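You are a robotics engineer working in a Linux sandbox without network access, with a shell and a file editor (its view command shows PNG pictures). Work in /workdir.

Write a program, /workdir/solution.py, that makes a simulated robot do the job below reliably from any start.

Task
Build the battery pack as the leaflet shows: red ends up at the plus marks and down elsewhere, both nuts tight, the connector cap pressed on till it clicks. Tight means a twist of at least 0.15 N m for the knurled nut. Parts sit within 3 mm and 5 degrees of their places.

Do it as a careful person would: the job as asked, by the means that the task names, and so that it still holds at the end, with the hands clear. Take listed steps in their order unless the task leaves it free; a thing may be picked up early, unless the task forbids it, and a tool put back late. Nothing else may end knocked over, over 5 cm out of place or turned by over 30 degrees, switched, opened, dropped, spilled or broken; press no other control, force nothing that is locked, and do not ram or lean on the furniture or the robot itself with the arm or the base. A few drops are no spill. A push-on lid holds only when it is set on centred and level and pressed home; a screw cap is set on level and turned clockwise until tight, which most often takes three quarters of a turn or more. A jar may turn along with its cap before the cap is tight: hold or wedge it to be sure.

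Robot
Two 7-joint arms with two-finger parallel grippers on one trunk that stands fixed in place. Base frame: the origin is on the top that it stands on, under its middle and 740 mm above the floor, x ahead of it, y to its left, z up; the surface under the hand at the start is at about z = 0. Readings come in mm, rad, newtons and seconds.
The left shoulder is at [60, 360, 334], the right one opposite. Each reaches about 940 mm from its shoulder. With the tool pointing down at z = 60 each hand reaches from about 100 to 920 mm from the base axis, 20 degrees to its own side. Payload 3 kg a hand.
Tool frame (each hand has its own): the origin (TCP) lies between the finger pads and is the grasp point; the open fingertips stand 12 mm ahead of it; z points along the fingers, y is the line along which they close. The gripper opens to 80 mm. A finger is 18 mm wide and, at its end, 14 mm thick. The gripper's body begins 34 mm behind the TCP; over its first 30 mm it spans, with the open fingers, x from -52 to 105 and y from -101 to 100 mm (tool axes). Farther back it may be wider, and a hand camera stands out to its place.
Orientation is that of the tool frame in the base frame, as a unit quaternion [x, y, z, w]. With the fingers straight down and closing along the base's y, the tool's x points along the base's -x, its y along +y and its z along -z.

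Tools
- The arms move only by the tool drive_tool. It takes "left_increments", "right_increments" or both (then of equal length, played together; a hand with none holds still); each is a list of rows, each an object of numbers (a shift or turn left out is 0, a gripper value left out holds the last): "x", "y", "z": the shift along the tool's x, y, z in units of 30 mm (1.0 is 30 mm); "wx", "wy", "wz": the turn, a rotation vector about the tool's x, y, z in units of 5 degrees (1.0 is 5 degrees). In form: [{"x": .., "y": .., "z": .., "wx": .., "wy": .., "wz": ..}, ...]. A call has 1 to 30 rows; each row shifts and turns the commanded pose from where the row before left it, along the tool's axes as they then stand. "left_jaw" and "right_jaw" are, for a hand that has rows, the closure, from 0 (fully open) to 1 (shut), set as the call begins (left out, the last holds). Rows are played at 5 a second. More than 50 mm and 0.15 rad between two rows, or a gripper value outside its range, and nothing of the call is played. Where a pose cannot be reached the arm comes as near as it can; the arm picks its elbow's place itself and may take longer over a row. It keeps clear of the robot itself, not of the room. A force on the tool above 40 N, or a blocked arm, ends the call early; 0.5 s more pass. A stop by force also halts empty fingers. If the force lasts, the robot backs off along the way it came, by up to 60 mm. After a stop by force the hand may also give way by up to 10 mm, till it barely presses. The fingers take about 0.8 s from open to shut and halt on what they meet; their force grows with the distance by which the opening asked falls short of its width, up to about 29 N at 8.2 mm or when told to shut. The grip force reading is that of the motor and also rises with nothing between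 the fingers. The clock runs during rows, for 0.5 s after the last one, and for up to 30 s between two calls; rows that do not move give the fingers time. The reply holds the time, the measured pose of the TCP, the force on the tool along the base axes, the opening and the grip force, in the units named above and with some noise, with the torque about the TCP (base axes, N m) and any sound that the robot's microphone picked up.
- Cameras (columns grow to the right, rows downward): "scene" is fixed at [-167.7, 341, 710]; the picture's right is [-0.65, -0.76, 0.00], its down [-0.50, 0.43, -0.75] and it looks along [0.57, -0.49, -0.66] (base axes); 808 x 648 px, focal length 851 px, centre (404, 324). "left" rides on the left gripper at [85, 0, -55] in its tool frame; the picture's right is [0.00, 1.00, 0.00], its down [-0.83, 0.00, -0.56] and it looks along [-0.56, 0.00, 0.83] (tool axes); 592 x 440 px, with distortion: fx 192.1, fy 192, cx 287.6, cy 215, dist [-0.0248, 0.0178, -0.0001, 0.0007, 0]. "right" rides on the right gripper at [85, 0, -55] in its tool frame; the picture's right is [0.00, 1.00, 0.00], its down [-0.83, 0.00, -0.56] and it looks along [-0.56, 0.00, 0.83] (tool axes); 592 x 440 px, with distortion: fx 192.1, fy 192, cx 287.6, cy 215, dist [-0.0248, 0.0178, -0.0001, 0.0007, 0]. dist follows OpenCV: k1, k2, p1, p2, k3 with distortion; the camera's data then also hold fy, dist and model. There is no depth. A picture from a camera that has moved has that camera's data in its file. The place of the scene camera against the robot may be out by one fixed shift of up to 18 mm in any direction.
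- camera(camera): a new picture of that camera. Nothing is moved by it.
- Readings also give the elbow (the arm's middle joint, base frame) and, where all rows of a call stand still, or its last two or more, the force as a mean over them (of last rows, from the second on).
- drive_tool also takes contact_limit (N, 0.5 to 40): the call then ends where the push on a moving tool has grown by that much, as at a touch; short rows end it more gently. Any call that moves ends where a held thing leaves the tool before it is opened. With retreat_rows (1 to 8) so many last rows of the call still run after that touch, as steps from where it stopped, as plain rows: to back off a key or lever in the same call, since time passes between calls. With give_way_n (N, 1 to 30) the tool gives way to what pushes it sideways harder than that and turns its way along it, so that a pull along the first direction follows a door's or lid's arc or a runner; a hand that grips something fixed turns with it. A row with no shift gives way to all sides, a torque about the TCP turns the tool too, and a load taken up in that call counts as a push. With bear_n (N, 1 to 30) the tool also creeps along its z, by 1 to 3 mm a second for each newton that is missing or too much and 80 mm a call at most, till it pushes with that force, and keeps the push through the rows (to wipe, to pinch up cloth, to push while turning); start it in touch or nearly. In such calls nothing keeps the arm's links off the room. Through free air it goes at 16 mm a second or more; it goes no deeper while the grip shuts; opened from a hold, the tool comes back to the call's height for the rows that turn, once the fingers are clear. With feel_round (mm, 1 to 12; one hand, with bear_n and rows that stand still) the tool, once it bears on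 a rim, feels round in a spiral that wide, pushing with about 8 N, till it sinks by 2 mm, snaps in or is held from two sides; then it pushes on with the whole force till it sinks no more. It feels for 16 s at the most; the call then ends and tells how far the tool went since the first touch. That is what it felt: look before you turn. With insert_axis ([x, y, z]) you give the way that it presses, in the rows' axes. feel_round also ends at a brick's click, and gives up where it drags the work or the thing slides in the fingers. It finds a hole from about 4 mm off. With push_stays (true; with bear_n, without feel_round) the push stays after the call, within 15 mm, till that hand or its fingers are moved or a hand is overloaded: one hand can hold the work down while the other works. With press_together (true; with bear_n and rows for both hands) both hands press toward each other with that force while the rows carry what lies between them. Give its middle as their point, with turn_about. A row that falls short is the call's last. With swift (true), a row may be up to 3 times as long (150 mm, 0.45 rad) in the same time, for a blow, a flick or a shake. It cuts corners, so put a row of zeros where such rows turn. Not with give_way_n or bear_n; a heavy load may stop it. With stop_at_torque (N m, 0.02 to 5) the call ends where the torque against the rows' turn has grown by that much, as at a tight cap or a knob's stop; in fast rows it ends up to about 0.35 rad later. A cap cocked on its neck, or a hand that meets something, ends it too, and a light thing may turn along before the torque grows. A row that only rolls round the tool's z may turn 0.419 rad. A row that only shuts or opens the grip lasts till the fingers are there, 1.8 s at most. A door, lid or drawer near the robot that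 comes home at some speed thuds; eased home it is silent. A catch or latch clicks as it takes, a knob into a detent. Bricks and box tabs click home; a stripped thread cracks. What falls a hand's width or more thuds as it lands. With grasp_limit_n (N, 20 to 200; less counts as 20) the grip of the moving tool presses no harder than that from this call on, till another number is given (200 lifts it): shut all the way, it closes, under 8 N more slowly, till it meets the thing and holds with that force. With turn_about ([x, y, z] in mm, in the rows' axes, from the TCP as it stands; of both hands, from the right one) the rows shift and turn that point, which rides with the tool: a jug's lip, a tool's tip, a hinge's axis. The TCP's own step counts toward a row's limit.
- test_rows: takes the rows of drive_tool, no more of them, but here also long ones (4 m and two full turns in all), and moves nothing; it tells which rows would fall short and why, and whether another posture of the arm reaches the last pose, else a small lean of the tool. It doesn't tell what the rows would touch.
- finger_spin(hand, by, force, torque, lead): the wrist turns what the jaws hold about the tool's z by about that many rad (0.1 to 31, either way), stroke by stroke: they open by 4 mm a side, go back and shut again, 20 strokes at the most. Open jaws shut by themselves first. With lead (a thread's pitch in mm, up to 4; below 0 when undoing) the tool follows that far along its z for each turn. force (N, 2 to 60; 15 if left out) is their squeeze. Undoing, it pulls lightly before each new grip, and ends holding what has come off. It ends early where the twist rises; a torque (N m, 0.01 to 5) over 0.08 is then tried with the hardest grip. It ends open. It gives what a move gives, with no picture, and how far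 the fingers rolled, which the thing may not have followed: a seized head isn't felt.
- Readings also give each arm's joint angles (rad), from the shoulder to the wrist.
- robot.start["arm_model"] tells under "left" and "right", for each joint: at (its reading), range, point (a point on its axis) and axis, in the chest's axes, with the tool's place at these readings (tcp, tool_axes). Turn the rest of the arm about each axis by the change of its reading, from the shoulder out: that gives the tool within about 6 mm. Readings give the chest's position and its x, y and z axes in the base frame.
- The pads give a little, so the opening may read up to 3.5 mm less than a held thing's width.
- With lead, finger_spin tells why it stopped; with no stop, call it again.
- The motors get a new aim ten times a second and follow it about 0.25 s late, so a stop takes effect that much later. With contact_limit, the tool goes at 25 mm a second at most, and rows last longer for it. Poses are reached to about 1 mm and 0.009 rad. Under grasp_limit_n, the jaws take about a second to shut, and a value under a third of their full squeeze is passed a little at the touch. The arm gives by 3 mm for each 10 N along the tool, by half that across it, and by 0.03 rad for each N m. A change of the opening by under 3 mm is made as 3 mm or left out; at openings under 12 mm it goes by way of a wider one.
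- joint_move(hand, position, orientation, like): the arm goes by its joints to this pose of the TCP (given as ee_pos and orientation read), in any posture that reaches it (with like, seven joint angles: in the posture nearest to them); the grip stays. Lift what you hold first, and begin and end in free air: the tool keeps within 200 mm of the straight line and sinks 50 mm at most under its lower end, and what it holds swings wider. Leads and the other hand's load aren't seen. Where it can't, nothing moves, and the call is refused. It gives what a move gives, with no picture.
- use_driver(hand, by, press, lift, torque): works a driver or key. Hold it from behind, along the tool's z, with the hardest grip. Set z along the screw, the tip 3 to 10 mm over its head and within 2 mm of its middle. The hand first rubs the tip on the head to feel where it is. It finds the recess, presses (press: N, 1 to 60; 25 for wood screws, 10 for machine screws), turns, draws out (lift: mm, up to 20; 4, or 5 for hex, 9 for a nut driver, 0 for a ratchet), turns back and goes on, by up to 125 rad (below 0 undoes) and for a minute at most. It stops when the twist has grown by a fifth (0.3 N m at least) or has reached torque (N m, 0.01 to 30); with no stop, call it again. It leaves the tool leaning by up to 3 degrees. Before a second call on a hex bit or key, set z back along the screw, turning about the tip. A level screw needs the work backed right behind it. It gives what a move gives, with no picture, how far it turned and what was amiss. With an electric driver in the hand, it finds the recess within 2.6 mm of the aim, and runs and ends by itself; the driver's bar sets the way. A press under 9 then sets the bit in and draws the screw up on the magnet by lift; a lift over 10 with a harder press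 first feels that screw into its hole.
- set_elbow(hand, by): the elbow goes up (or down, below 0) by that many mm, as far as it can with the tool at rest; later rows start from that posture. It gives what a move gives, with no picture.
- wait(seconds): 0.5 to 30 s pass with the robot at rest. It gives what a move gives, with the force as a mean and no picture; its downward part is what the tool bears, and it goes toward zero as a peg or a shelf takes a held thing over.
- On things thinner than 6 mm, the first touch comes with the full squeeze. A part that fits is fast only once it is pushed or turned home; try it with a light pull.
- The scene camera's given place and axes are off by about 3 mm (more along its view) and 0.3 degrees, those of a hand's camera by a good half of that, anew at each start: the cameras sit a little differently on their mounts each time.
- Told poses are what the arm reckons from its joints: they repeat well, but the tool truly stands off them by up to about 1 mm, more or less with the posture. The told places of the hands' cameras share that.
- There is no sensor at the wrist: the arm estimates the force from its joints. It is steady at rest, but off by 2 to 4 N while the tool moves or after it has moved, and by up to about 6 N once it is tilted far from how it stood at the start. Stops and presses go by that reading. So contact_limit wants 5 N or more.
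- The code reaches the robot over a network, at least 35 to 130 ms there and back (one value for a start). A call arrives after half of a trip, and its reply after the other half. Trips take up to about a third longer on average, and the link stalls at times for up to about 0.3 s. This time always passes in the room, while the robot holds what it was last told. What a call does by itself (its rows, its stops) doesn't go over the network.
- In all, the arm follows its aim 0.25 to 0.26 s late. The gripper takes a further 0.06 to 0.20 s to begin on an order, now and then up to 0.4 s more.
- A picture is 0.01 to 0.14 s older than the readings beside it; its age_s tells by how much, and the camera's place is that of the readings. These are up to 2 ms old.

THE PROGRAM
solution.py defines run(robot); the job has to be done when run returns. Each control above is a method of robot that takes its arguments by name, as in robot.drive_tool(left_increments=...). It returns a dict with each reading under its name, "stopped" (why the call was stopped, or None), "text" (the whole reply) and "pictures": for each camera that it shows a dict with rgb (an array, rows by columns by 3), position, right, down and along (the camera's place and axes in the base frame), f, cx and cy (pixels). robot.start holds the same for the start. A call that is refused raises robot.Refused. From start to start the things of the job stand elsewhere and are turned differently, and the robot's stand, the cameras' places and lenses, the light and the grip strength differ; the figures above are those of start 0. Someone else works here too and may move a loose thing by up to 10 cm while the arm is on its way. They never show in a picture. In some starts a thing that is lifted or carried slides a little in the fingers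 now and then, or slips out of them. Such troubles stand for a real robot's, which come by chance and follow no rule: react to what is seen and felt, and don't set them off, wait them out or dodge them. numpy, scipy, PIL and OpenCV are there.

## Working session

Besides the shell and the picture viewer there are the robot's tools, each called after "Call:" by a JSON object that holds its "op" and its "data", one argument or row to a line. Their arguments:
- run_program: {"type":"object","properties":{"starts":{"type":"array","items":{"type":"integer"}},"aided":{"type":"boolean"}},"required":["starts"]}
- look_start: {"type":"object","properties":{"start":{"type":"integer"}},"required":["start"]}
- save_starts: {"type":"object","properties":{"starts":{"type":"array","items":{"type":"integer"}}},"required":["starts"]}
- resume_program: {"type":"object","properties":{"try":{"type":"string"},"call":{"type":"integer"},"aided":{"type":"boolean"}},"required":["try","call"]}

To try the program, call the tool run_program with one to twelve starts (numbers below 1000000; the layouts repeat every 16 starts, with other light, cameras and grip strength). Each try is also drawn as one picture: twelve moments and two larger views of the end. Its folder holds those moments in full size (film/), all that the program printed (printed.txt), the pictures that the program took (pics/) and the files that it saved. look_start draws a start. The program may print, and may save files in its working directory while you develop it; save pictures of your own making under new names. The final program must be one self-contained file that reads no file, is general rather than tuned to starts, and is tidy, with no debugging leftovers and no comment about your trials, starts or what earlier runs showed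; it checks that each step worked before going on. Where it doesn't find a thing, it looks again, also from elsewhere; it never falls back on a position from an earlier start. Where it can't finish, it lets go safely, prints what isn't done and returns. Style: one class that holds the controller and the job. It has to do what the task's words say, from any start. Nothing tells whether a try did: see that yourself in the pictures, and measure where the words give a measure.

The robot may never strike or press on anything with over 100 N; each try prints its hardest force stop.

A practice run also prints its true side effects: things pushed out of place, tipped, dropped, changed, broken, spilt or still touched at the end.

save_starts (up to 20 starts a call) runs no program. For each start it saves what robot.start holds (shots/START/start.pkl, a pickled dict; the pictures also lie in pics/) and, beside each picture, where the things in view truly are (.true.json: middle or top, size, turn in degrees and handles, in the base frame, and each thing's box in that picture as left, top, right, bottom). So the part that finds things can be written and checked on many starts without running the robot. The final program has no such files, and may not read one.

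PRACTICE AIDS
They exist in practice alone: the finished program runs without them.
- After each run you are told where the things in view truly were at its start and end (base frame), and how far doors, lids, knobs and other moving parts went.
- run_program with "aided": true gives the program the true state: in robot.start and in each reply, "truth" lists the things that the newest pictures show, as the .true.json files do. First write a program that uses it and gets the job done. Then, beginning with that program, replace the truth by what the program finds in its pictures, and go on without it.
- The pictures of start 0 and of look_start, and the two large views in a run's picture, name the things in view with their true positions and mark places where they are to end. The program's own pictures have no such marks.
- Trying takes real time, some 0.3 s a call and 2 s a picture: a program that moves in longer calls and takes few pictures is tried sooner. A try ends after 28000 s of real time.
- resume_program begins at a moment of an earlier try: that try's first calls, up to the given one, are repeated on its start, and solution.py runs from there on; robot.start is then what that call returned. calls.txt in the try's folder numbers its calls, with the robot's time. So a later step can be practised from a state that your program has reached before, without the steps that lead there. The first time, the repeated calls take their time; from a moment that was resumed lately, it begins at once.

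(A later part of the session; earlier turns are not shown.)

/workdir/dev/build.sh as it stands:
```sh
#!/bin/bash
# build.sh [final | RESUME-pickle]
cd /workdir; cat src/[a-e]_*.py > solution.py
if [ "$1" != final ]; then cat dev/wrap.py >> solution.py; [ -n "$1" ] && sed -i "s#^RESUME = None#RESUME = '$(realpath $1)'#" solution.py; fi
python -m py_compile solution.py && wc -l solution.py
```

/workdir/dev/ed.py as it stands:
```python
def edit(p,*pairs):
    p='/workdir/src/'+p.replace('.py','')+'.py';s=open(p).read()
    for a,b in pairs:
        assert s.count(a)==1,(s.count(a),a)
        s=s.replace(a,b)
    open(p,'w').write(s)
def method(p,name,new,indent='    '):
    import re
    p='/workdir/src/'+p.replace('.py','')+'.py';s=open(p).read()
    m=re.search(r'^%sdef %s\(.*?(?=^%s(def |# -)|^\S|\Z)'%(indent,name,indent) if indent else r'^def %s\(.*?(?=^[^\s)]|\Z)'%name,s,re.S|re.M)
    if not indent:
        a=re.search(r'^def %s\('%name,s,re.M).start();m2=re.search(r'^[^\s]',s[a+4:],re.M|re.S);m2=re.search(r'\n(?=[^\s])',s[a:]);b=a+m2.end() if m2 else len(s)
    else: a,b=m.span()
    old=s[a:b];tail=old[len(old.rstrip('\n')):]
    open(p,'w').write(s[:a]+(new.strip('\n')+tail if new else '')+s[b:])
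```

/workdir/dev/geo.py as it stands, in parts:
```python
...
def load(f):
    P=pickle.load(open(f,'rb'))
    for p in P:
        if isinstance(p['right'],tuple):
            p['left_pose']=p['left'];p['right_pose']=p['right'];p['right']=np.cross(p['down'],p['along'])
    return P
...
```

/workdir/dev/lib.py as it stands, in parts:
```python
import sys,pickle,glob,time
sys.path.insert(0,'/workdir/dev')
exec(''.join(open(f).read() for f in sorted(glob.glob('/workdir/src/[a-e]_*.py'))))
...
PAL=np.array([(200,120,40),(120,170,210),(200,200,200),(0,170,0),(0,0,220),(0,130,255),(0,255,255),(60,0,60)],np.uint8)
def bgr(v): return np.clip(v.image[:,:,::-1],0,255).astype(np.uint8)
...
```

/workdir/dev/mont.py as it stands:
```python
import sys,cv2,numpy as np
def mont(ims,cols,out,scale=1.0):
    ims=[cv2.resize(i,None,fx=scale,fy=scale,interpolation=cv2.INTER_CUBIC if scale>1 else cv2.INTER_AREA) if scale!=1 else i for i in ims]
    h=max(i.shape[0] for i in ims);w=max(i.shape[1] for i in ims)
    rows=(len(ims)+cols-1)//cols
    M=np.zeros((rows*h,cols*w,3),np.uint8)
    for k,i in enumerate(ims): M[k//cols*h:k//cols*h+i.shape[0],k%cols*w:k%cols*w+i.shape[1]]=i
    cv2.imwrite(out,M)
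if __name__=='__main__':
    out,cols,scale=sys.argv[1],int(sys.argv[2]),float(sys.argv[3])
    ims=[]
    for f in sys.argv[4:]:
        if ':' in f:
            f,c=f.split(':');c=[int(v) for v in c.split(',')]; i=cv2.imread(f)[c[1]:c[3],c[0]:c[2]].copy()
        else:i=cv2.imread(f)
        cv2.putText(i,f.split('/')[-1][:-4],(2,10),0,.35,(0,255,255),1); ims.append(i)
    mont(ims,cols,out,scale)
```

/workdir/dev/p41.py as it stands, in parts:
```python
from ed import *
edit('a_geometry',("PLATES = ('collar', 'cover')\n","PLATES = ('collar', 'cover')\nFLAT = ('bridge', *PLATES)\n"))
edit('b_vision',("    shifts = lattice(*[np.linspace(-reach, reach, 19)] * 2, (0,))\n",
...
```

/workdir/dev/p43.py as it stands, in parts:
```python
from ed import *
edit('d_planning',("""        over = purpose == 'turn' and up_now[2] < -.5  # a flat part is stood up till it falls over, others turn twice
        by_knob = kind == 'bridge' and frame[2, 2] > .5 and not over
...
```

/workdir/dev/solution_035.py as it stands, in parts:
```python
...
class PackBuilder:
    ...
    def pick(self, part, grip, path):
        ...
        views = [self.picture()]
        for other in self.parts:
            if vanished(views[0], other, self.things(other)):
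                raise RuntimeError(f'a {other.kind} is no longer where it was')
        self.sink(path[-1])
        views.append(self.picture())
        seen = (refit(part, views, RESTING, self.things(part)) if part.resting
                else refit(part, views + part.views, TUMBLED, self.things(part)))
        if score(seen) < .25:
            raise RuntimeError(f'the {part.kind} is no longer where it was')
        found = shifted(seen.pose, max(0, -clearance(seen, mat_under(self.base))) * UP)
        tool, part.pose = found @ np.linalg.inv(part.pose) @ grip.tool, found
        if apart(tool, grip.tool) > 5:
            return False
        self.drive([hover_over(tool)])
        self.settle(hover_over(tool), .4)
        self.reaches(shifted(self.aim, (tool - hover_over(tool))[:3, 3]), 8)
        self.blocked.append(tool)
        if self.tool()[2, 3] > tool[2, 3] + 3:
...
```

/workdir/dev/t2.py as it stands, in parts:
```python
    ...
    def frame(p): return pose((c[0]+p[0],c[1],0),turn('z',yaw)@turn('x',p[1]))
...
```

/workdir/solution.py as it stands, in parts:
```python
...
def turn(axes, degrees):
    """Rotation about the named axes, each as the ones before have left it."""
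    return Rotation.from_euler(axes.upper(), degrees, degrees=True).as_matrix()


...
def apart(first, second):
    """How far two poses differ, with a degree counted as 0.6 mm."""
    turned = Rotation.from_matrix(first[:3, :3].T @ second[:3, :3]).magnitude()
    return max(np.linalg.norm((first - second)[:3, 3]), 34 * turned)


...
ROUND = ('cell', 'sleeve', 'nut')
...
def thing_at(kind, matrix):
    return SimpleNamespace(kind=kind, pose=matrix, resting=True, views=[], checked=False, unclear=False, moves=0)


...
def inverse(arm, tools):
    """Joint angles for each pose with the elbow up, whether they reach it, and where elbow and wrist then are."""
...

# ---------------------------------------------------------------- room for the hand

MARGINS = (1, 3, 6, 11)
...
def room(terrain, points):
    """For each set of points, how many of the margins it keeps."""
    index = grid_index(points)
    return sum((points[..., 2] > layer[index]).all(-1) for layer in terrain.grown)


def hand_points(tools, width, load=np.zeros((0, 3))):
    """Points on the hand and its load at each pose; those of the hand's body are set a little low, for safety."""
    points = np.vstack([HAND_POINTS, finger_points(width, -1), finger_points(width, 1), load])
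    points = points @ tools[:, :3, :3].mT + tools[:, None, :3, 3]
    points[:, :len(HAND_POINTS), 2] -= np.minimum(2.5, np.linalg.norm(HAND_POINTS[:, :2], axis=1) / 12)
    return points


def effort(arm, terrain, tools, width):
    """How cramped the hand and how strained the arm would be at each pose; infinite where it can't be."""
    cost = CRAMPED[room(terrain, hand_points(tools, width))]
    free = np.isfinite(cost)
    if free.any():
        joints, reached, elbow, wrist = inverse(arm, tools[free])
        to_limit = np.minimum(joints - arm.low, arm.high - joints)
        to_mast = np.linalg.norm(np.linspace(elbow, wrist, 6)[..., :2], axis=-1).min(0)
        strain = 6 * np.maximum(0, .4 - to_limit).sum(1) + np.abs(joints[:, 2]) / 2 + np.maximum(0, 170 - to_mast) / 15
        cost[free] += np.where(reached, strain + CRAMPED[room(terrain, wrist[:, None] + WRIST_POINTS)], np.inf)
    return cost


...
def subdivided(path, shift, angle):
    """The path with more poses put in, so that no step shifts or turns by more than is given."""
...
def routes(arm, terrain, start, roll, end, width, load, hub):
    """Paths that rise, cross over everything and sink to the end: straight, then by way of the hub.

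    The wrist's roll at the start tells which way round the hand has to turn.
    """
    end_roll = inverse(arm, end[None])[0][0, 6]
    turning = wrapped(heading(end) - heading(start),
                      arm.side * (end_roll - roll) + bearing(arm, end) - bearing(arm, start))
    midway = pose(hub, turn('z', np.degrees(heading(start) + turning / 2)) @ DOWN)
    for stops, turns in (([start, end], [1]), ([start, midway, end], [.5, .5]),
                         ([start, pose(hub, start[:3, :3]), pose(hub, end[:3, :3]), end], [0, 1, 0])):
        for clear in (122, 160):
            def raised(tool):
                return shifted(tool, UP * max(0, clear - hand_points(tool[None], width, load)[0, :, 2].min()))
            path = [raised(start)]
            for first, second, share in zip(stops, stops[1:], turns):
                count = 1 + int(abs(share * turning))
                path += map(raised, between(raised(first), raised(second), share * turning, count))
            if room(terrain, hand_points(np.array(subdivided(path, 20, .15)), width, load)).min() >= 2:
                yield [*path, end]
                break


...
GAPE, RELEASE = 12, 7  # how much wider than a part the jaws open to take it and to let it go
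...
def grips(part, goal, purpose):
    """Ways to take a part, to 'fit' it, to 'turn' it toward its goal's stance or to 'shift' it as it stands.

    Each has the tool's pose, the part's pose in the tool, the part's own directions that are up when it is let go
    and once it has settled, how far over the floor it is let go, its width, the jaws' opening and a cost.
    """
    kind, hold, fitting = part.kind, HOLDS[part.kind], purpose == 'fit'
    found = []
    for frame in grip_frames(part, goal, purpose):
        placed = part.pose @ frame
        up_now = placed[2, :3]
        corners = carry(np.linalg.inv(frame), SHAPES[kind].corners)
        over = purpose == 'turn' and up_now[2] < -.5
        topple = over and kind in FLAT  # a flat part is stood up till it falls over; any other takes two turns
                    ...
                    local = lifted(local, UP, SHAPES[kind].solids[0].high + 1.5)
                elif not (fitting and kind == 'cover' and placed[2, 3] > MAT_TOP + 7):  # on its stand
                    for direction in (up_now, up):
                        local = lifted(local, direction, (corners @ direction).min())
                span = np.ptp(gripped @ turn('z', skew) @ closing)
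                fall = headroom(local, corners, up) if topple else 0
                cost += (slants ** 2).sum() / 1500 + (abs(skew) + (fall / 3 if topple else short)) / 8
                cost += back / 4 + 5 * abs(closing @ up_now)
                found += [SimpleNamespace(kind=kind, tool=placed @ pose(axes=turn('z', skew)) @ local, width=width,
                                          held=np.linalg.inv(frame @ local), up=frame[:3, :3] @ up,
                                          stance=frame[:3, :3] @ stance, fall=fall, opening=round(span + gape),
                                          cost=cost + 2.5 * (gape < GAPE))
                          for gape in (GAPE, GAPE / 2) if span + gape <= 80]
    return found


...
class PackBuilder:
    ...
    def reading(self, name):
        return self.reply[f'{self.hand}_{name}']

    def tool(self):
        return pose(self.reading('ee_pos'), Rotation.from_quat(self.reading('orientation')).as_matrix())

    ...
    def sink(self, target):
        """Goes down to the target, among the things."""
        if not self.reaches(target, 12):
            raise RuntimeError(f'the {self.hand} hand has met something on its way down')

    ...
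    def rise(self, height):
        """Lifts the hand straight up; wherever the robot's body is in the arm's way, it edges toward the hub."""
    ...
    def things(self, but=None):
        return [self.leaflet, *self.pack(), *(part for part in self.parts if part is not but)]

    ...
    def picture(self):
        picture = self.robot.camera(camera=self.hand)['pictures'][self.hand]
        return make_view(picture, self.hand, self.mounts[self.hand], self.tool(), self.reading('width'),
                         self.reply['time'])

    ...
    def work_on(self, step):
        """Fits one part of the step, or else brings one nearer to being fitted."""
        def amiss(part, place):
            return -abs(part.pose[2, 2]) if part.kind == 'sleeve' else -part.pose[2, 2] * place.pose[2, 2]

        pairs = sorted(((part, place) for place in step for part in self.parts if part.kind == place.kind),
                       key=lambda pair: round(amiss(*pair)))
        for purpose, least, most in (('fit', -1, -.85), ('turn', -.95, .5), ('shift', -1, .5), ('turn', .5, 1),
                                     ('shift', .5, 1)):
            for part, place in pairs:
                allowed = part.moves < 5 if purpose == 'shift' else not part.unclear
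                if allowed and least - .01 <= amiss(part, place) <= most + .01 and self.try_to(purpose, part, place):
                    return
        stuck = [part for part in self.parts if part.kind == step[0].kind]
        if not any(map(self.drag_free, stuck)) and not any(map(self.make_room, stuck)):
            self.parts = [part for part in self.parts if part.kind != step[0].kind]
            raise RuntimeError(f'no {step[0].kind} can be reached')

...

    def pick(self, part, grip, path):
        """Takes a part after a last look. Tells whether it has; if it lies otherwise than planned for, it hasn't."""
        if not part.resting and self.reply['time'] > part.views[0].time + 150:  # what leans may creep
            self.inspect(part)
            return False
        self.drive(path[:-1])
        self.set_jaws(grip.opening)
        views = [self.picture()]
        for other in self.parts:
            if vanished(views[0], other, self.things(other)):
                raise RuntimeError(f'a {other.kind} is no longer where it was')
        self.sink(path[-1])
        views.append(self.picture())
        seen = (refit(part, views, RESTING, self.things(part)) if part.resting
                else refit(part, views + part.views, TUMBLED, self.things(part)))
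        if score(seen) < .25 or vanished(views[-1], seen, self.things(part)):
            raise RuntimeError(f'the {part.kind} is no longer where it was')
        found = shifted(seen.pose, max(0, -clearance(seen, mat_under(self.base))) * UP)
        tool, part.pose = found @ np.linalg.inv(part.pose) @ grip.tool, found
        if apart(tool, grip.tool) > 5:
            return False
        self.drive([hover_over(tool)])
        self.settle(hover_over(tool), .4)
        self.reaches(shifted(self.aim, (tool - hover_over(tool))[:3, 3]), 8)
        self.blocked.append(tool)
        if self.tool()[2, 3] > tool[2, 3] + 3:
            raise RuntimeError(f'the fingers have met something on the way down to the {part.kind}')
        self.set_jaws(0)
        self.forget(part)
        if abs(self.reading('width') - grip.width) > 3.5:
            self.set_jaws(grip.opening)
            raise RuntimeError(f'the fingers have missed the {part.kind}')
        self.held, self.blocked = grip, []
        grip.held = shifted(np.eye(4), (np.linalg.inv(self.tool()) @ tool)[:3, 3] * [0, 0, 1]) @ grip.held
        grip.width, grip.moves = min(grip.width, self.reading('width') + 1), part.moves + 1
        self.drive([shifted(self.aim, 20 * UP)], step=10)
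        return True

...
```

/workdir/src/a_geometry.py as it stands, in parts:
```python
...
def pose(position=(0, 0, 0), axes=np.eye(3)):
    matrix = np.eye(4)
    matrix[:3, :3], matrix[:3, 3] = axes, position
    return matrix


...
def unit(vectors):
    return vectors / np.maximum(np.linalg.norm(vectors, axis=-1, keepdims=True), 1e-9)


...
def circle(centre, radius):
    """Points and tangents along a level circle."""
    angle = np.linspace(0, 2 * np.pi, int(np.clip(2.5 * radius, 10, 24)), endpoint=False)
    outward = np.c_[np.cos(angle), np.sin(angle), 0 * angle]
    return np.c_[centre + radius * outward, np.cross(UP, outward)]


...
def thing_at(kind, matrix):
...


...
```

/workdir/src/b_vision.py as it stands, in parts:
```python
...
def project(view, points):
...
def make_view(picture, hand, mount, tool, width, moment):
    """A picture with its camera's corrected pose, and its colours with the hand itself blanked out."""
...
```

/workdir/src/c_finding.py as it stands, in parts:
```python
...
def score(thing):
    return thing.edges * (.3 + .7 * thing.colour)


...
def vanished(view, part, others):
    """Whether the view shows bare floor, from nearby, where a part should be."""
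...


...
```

```bash
cd /workdir; python - <<'EOF'
import sys; sys.path.insert(0,'dev')
from lib import *
import json
from PIL import Image
out=[]
for n in (479,513):
    f='runs/041_start72/pics/%d_right'%n; d=json.load(open(f+'.json')); d['rgb']=np.array(Image.open(f+'.png').convert('RGB'))
    a,dn,r=map(np.array,(d['along'],d['down'],d['right'])); z=unit(.83*a-.56*dn); x=np.cross(r,z); T=pose(np.array(d['position'])-85*x+55*z,np.c_[x,r,z])
    v=make_view(d,'right',pose(),T,30,0)
    im=bgr(v).copy(); c=PAL[v.colours].copy()
    for p in ((179,62,7),(275,-3,21)):
        t=thing_at('nut',pose(p)); print(p,project(v,np.array([p],float)),vanished(v,t,[]),np.linalg.norm(v.pose[:3,3]-p))
        u=tuple(project(v,np.array([p],float))[0].astype(int).tolist()); cv2.circle(im,u,14,(255,0,255),1); cv2.circle(c,u,14,(255,0,255),1)
    out.append(np.hstack([im,c]))
cv2.imwrite('/tmp/v72.png',np.vstack(out))
EOF
```

```text
(179, 62, 7) [[152.85 255.39]] False 318.2306867666913
(275, -3, 21) [[178.93 201.78]] True 222.4539727674019
(179, 62, 7) [[153.14 253.34]] False 318.29786364347467
(275, -3, 21) [[178.99 199.74]] True 222.6300294210105
```

View /tmp/v72.png

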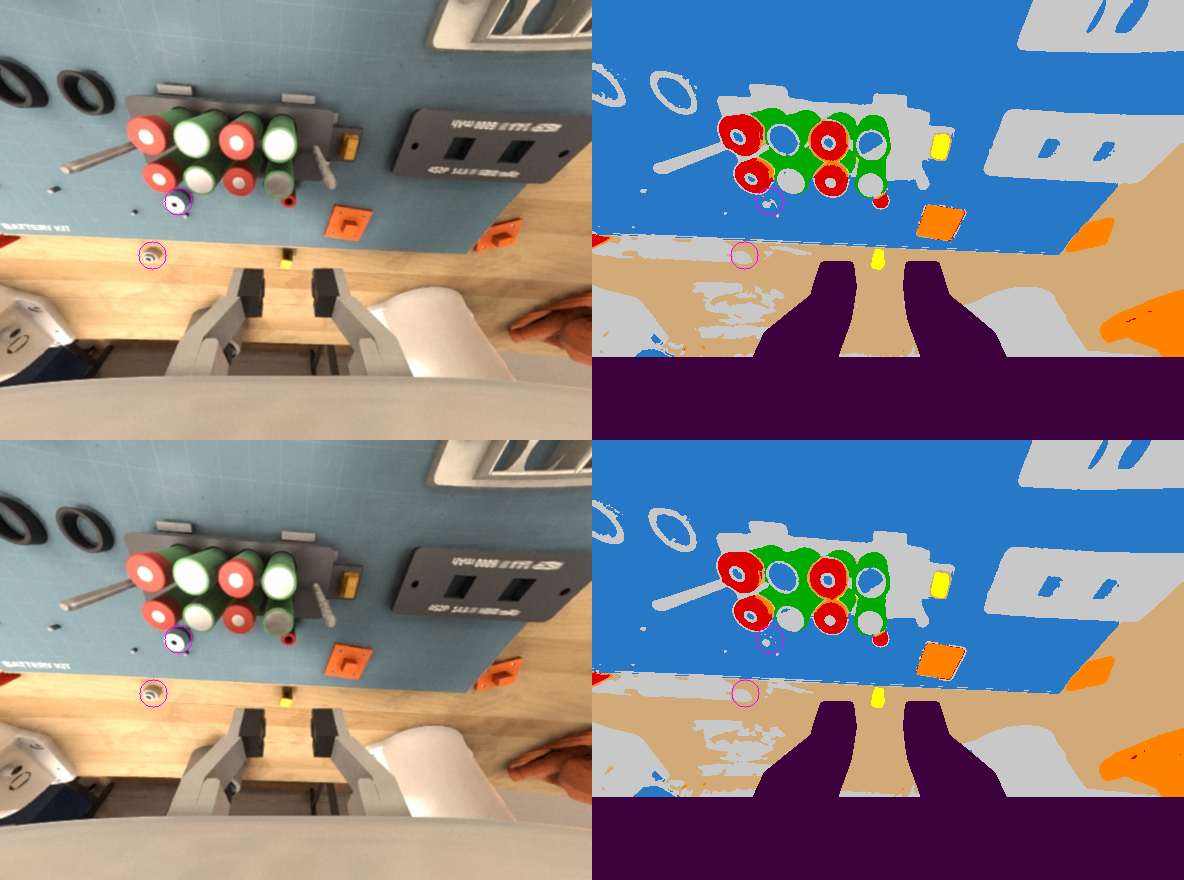

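```bash
cd /workdir; cat > /tmp/e2.py <<'EOF'
import sys; sys.path.insert(0,'/workdir/dev')
from ed import *
edit('a_geometry',
("""    return SimpleNamespace(kind=kind, pose=matrix, resting=True, views=[], checked=False, unclear=False, moves=0)
""","""    return SimpleNamespace(kind=kind, pose=matrix, resting=True, views=[], moves=0,
                           checked=False, unclear=False, doubted=False)
"""))
edit('d_planning',
("""# ---------------------------------------------------------------- room for the hand
""","""def too_folded(arm, tools):
    \"\"\"Whether the arm would have to fold onto its own shoulder at each pose.\"\"\"
    folded = np.linalg.norm(tools[:, :3, 3] - 210 * tools[:, :3, 2] - arm.points[0], axis=1) < 380
    if folded.any():
        folded[folded] = inverse(arm, tools[folded])[0][:, 3] > arm.high[3] - .13
    return folded


# ---------------------------------------------------------------- room for the hand
"""),
("""    \"\"\"How cramped the hand and how strained the arm would be at each pose; infinite where it can't be.\"\"\"
""","""    \"\"\"How cramped the hand and how strained the arm would be at each pose; infinite where it can't be or rise.\"\"\"
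"""),
("""        joints, reached, elbow, wrist = inverse(arm, tools[free])
""","""        joints, reached, elbow, wrist = inverse(arm, tools[free])
        risen = tools[free]
        risen[:, 2, 3] = np.maximum(risen[:, 2, 3], 135)
        reached &= ~too_folded(arm, risen)
"""),
("""            if room(terrain, hand_points(np.array(subdivided(path, 20, .15)), width, load)).min() >= 2:
""","""            tools = np.array(subdivided(path, 20, .15))
            folded = too_folded(arm, tools)
            if room(terrain, hand_points(tools, width, load)).min() >= 2 and (folded[0] or not folded.any()):
"""),
("""    and once it has settled, how far over the floor it is let go, its width, the jaws' opening and a cost.
""","""    and once it has settled, how far over the floor it is let go, its width, its span between the jaws, their opening
    and a cost. Of the parts that are taken askew, the round ones turn to fit the jaws and the others stay as they are.
"""),
("""                found += [SimpleNamespace(kind=kind, tool=placed @ pose(axes=turn('z', skew)) @ local, width=width,
                                          held=np.linalg.inv(frame @ local), up=frame[:3, :3] @ up,
                                          stance=frame[:3, :3] @ stance, fall=fall, opening=round(span + gape),
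                                          cost=cost + 2.5 * (gape < GAPE))
""","""                skewed = pose(axes=turn('z', skew)) @ local
                found += [SimpleNamespace(kind=kind, tool=placed @ skewed, width=width, span=span,
                                          held=np.linalg.inv(frame @ (local if kind in ROUND else skewed)),
                                          up=frame[:3, :3] @ up, stance=frame[:3, :3] @ stance, fall=fall,
                                          opening=round(span + gape), cost=cost + 2.5 * (gape < GAPE))
"""))
edit('e_job',
("""        for other in self.parts:
            if vanished(views[0], other, self.things(other)):
                raise RuntimeError(f'a {other.kind} is no longer where it was')
        self.sink(path[-1])
        views.append(self.picture())
""","""        self.expect(views[0], self.parts)
        self.blocked.append(grip.tool)
        self.sink(path[-1])
        views.append(self.picture())
        self.expect(views[1], [part])
"""),
("""        if score(seen) < .25 or vanished(views[-1], seen, self.things(part)):
            raise RuntimeError(f'the {part.kind} is no longer where it was')
""","""        if score(seen) < .25:
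            raise RuntimeError(f'the {part.kind} is not seen under the hand')
"""),
("""        if apart(tool, grip.tool) > 5:
            return False
""","""        if apart(tool, grip.tool) > 5:
            self.blocked.pop()
            return False
"""),
("""        self.blocked.append(tool)
        if self.tool()[2, 3]""","""        if self.tool()[2, 3]"""),
("""        if abs(self.reading('width') - grip.width) > 3.5:
""","""        if not grip.width - 3.5 < self.reading('width') < max(grip.width, grip.span) + 3.5:
"""),
("""    def pick(self, part, grip, path):
""","""    def expect(self, view, parts):
        \"\"\"Makes sure that the parts are still there. Each is doubted only once, as a gleam can pass for bare floor.\"\"\"
        for part in parts:
            if not part.doubted and vanished(view, part, self.things(part)):
                part.doubted = True
                raise RuntimeError(f'a {part.kind} seems to be gone from where it was')

    def pick(self, part, grip, path):
"""),
("""            self.parts = [part for part in self.parts if part.kind != step[0].kind]
            raise""","""            self.parts, self.blocked = [part for part in self.parts if part.kind != step[0].kind], []
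            raise"""))
EOF
python /tmp/e2.py; dev/build.sh final; awk 'length>120' solution.py; cat dev/t8.py; grep -n "thing_at(\|SimpleNamespace(" src/b_vision.py src/c_finding.py | head -n 30
```

```text
2008 solution.py
# offline dry run of the planner on true layouts
from lib import *
import json,os
st=pickle.load(open('/workdir/shots/0/start.pkl','rb'))
class R: start=st
CAPS={0:(176,-173,7.5,180,83),2:(147,-53,7,90,135),8:(190,-116,10.5,-1,-10),10:(193,-99,7.5,0,30)}
def world(s):
    T={}
    for f in glob.glob('/workdir/shots/%d/pics/*.true.json'%s):
        for t in json.load(open(f))['things']: T[(t['name'],tuple(t['centre']))]=t
    cov=[t for t in T.values() if t['name'].endswith('cover')][0]['centre']
    if os.path.exists('world%d.pkl'%s):
        base,lf,parts,cl=pickle.load(open('world%d.pkl'%s,'rb'))
        P=[]
        for p in parts:
            q=thing_at(p.kind,p.pose);q.resting=p.resting;P.append(q)
            if p.kind=='cap':
                if s==0:q.pose=q.pose@pose(axes=turn('y',180))
                if s in(2,10):q.pose=q.pose@pose(axes=turn('y',90))
        return base,lf,P,cl
    base=thing_at('base',pose((cov[0]-4,cov[1]+202,40.5),turn('z',-90)));mat=mat_under(base)
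    lf=thing_at('leaflet',pose((base.pose[0,3]+175,base.pose[1,3],0),turn('zx',(-90,60))));P=[]
    for t in T.values():
        k=t['name'].split()[-1];c=np.array(t['centre'],float)
        if t['tilt'] in(0,180,90):
            up={0:(0,0,1),180:(0,0,-1),90:(1,0,0)}[t['tilt']]
            M=standing(k,up,t['yaw']+90*(t['tilt']==90),np.r_[c[:2],0]);M[2,3]+=14*(c[2]-M[2,3]>7)+8*(k=='cover')
        else: M=pose(c,turn('yz',(-t['tilt'],t['yaw'])))
        P.append(thing_at(k,M))
    P.append(thing_at('cap',standing('cap',(0,0,1),40,np.array([base.pose[0,3]-70,base.pose[1,3]-10,14.]))))
    return base,lf,P,np.zeros((0,3))
class D(PackBuilder):
    def can_drive(s,p): return len(p)<=30
    def take_up(s,h):
        if h!=s.hand: s.log.append('<%s>'%h[0]);s.hand=h;s.at(forward(s.arms[h],np.array([READY]))[0][0])
    def at(s,M):
        s.aim=M;s.reply=dict(s.reply);s.reply[s.hand+'_joint angles']=inverse(s.arms[s.hand],M[None])[0][0];s.reply[s.hand+'_width']=30
    def pick(s,part,grip,path): s.g=grip;s.p=part;s.forget(part);return True
    def d(s,M): return '%d/%d'%(np.degrees(heading(M)),np.degrees(np.arcsin(M[2,0])))
    def fit_in(s,place,t): part=s.p;place.filled=True;M=t@np.linalg.inv(s.g.held);s.log.append(part.kind[:3]+('(%s>%s)'%(s.d(s.g.tool),s.d(M)) if part.kind in('cap',) else ''));s.at(shifted(M,40*UP))
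    def put_down(s,t):
        part=s.p
        M=t@np.linalg.inv(s.g.held);s.log.append('[%s %s %s > %s %s]'%(part.kind,part.pose[:3,3].astype(int),s.d(s.g.tool),t[:3,3].astype(int),s.d(M)))
        part.pose=settled(s.g,t).pose;part.resting=True;part.moves+=1;part.checked=False;s.parts.append(part);s.at(shifted(M,40*UP))
cnt=[0,0]
_lo=PackBuilder.leads_on
def lo(s,*a):
    r=_lo(s,*a);cnt[not r]+=1;return r
D.leads_on=lo
_tt=PackBuilder.try_to
def tt(s,*a):
    cnt[:]=0,0;t=time.process_time();r=_tt(s,*a)
    if cnt[1]>3 or time.process_time()-t>8: s.log.append('{%s %s %s no%d %.0fs}'%(a[0],a[1].kind,r,cnt[1],time.process_time()-t))
    return r
D.try_to=tt
def dry(b,name):
    t0=time.time()
    try:
        for k in range(45):
            if not b.step_due() or time.time()-t0>150:break
            if not b.clear_the_way(): b.work_on(b.step_due())
    except RuntimeError as e: b.log.append('FAIL %s'%e)
    print(name,'%.0fs'%(time.time()-t0),'LEFT %d'%len(b.open_places()) if b.step_due() else 'OK',' '.join(b.log),flush=True)
for s in map(int,sys.argv[1:]):
    b=D(R);b.log=[];b.base,b.leaflet,b.parts,b.clutter=world(s);b.steps=leaflet_steps([1,0,1,0]);b.take_up('left');dry(b,s)
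src/b_vision.py:64:    view = SimpleNamespace(hand=hand, time=moment, pose=told @ mount, image=cv2.GaussianBlur(image, (0, 0), .5),
src/b_vision.py:164:    thing, start = thing_at(thing.kind, thing.pose), thing.pose[:3, :3]
src/b_vision.py:195:    return thing_at(thing.kind, shifted(thing.pose, shifts[total.argmax()]))
src/c_finding.py:60:    ends = [thing_at('base', shifted(middle, BASE_TOP * UP) @ pose(axes=turn('z', yaw))) for yaw in (0, 180)]
src/c_finding.py:72:    return fit(thing_at('leaflet', strip @ pose((0, -11, 0), turn('x', 60))), views, RESTING, fine=(4, 3, 2, 2))
src/c_finding.py:76:    return thing_at('mat', shifted(base.pose, (MAT_TOP - base.pose[2, 3]) * UP))
src/c_finding.py:183:    fits = [fit(thing_at(thing.kind, shifted(thing.pose, start * (freedom[:3] > 1))), views, freedom, others,
src/c_finding.py:195:            return fit(swept(thing_at(kind, start), views[:4], others, 9), views[:4], freedom, others, fine=(4, 3, 2))
src/c_finding.py:196:        return fit(thing_at(kind, start), views[:4], freedom, others, coarse=COARSE, fine=(3, 2))
src/c_finding.py:222:        flipped = fit(thing_at(kind, best.pose @ pose((0, 0, -10.9), turn('x', 180))), views, TUMBLED, others)
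src/c_finding.py:244:        share[inside(thing_at('cover', spot), ground(2), 3)] = 0
src/c_finding.py:249:                part = fit(thing_at(kind, start), seen, freedom, others, fine=(4, 3, 2, 2, 1.5))
src/c_finding.py:297:        guess = swept(thing_at(expected.kind, start), views, others, 24 if expected.kind == 'nut' else 11)
src/c_finding.py:312:        start = thing_at('cover', base.pose @ pose(edge, turn('x', lean)) @ pose(-edge) @ seat)
src/c_finding.py:332:    starts = [thing_at(part.kind, shifted(part.pose, axes @ by)) for by in lattice((-3, 0, 3), (0,), (-3, 0, 3, 6))]
```

```bash
cd /workdir/dev; export OMP_NUM_THREADS=1; (timeout 400 python t8.py 0 2 4 6 8 10 12 14 > /tmp/a.txt 2>&1 &  timeout 400 python t8.py 9 1 3 5 7 11 13 15 > /tmp/b.txt 2>&1; wait); cut -c1-700 /tmp/a.txt /tmp/b.txt
```

```text
0 48s OK <l> [bridge [ 197 -370    7] 165/-30 > [ 260 -300   21] 122/-30] cel cel cel cel cel cel cel [cell [514 140   9] 177/9 > [440 260   8] 15/9] <r> [cell [440 260   8] 15/-30 > [320 260  32] 0/60] cel <l> sle <r> sle col <l> bri [bridge [248 -74  21] 152/15 > [ 260 -240   21] 113/14] bri cov nut <r> [nut [195  85   9] 0/-19 > [ 260 -320   22] -44/54] <l> nut <r> [cap [ 175 -173    7] 80/45 > [ 400 -280   22] 135/-29] [cap [ 401 -281   20] 135/39 > [ 400 -260   22] 135/-34] cap(-45/35>-89/35)
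2 57s OK <l> [cap [147 -52   7] -5/29 > [ 320 -360    6] 10/30] {shift cap True no4 2s} cel <r> cel cel cel cel cel cel [cell [451 -83  22] 0/-12 > [360 140  22] 57/15] [cell [360 140  22] -122/-30 > [380 160  46] -152/60] cel sle [sleeve [347 273   6] -94/-24 > [320 300  15] -14/57] sle col bri <l> [bridge [ 189 -306   18] -133/-16 > [380 140  21] -90/-35] bri [cover [ 293 -222   24] -90/10 > [440 320   3] -45/10] cov <r> nut [nut [214  19  20] 167/25 > [240 180  21] 17/25] nut <l> [cap [ 320 -360    6] 150/39 > [ 320 -280   22] 180/-34] cap(0/29>89/30)
4 53s OK <l> cel cel cel cel cel cel cel [cell [501   5  23] 0/-12 > [400 220   8] 4/15] {shift cell True no4 5s} [cell [400 220   8] -175/-29 > [440 200  32] -160/59] cel sle sle [collar [ 410 -179   24] -92/10 > [ 420 -260   24] -90/10] col bri <r> bri <l> cov nut [nut [262 104  20] 170/-24 > [240  40  21] 110/-25] {shift nut True no5 7s} nut [cap [ 236 -138   21] -3/0 > [ 280 -320   21] 0/0] cap(89/29>-90/30)
6 54s OK <l> [collar [ 443 -202   23] -84/4 > [ 420 -240   24] -90/5] cel cel cel cel cel cel [cell [178  66   8] -1/14 > [440 280   8] -15/14] <r> [cell [440 280   8] 164/34 > [360 260  32] 164/-54] cel [cell [502  54   9] 0/0 > [360 280   8] 15/0] {shift cell True no10 5s} [cell [360 280   8] -164/-29 > [300 260  32] -29/59] cel sle sle col bri <l> [bridge [ 189 -259   14] -175/-20 > [ 260 -260   21] 90/-39] bri cov nut nut cap(161/29>-89/29)
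8 79s OK <l> cel <r> cel cel cel cel cel cel [cell [499 -92  27] 0/-14 > [ 460 -400    8] -3/25] [cell [ 460 -400    8] -3/44 > [ 480 -400   32] 26/-45] cel sle <l> sle col bri bri cov [nut [275  -2  21] -168/30 > [ 420 -240   21] -153/29] nut {turn nut False no0 11s} [nut [179  62   7] -49/24 > [ 240 -240   21] -55/25] <r> [nut [ 240 -240   21] 34/40 > [ 420 -300   25] 94/-34] {turn nut True no0 8s} [nut [ 420 -302   23] 94/40 > [ 420 -320   22] 94/-35] <l> nut [cap [ 189 -116   10] -10/15 > [ 240 -240   24] -15/15] [cap [ 240 -240   24] -15/39 > [ 280 -260   23] 105/-34] cap(14/29>-89/29)
10 45s OK <l> cel cel cel cel cel <r> cel cel cel sle [sleeve [191  -6   6] -1/14 > [240 100  20] 104/15] <l> [sleeve [240 100  20] -75/45 > [320 160  28] -134/-45] <r> sle [collar [ 421 -112   23] 87/-9 > [ 520 -400   10] 75/-10] col <l> bri bri cov <r> nut [nut [263 -15  20] 128/20 > [ 420 -240   21] 130/19] nut <l> [cap [193 -99   7] 7/15 > [ 240 -240   20] 5/15] [cap [ 240 -240   20] -60/-19 > [ 240 -220   22] 135/54] cap(-45/29>-89/30)
12 29s OK <l> <r> cel cel cel cel cel cel cel cel sle sle col <l> bri bri cov <r> [nut [201  95   9] -1/-19 > [ 420 -260   22] -15/54] nut [nut [284  68  21] -175/14 > [240 140  21] -165/15] nut <l> cap(-140/40>-90/40)
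14 24s OK <l> cel cel cel cel cel cel cel cel <r> sle sle col <l> bri [bridge [ 196 -295   17] -134/-26 > [ 260 -260   21] 89/-40] bri cov <r> nut nut <l> cap(-140/40>-90/40)
9 67s OK <l> cel cel cel cel cel cel cel cel <r> sle sle col <l> bri bri cov [nut [275 -17  21] 163/24 > [ 420 -240   21] 165/25] nut [nut [181 100   7] -44/25 > [240 100  21] -45/24] {turn nut False no0 10s} [nut [240 100  21] 150/-25 > [ 240 -240   21] 150/-24] <r> [nut [ 240 -240   21] 29/40 > [ 420 -240   25] 90/-34] {turn nut True no0 10s} [nut [ 420 -242   23] 90/39 > [ 420 -260   22] 90/-34] <l> nut cap(-140/40>-90/40)
1 27s OK <l> cel cel cel cel cel cel cel cel <r> sle sle col <l> bri bri cov nut [nut [283 -15  20] -172/34 > [ 420 -280   21] -172/35] nut cap(-103/29>-89/30)
3 28s OK <l> [bridge [267 -51  21] -119/0 > [ 260 -260   21] -82/0] [bridge [ 218 -357   19] 176/-5 > [ 400 -420    7] -21/-30] <r> cel cel cel cel cel cel cel cel sle <l> sle col bri <r> bri <l> cov nut nut cap(-140/40>-90/40)
5 25s OK <l> <r> cel cel cel cel cel cel cel cel sle <l> sle col bri [bridge [ 194 -301   15] -180/-15 > [ 260 -260   21] 89/-39] bri cov <r> nut nut <l> cap(-140/40>-90/40)
7 34s OK <l> cel cel cel cel <r> cel cel cel [cell [500 -78  23] 0/-9 > [ 500 -380    8] 13/20] [cell [ 500 -380    8] -166/-29 > [ 480 -400   32] -136/60] cel <l> sle sle col bri bri cov <r> nut <l> nut [cap [ 283 -116   21] 169/30 > [ 420 -240   21] 158/30] cap(135/29>-89/30)
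11 26s OK <l> [nut [212  -4  21] 101/-14 > [ 340 -340    7] 165/-14] <r> cel cel cel cel cel cel cel cel sle sle col <l> bri bri cov <r> nut <l> nut cap(-140/40>-90/40)
13 33s OK <l> cel cel cel cel <r> cel cel cel [cell [169 159   9] 179/30 > [240 140  46] -120/-60] cel sle <l> sle col bri [bridge [ 201 -334   18] 169/-28 > [ 260 -300   29] -90/-30] bri cov nut [nut [267 -37  21] 140/19 > [ 280 -260   21] 120/19] nut cap(-140/40>-90/40)
15 29s OK <l> cel cel cel cel cel cel cel cel sle <r> [sleeve [193  98   6] 179/39 > [240 180  29] -120/-41] sle col <l> bri bri cov <r> nut [nut [279 -43  21] -158/40 > [ 420 -240   21] -105/40] nut <l> cap(-140/40>-90/40)
```

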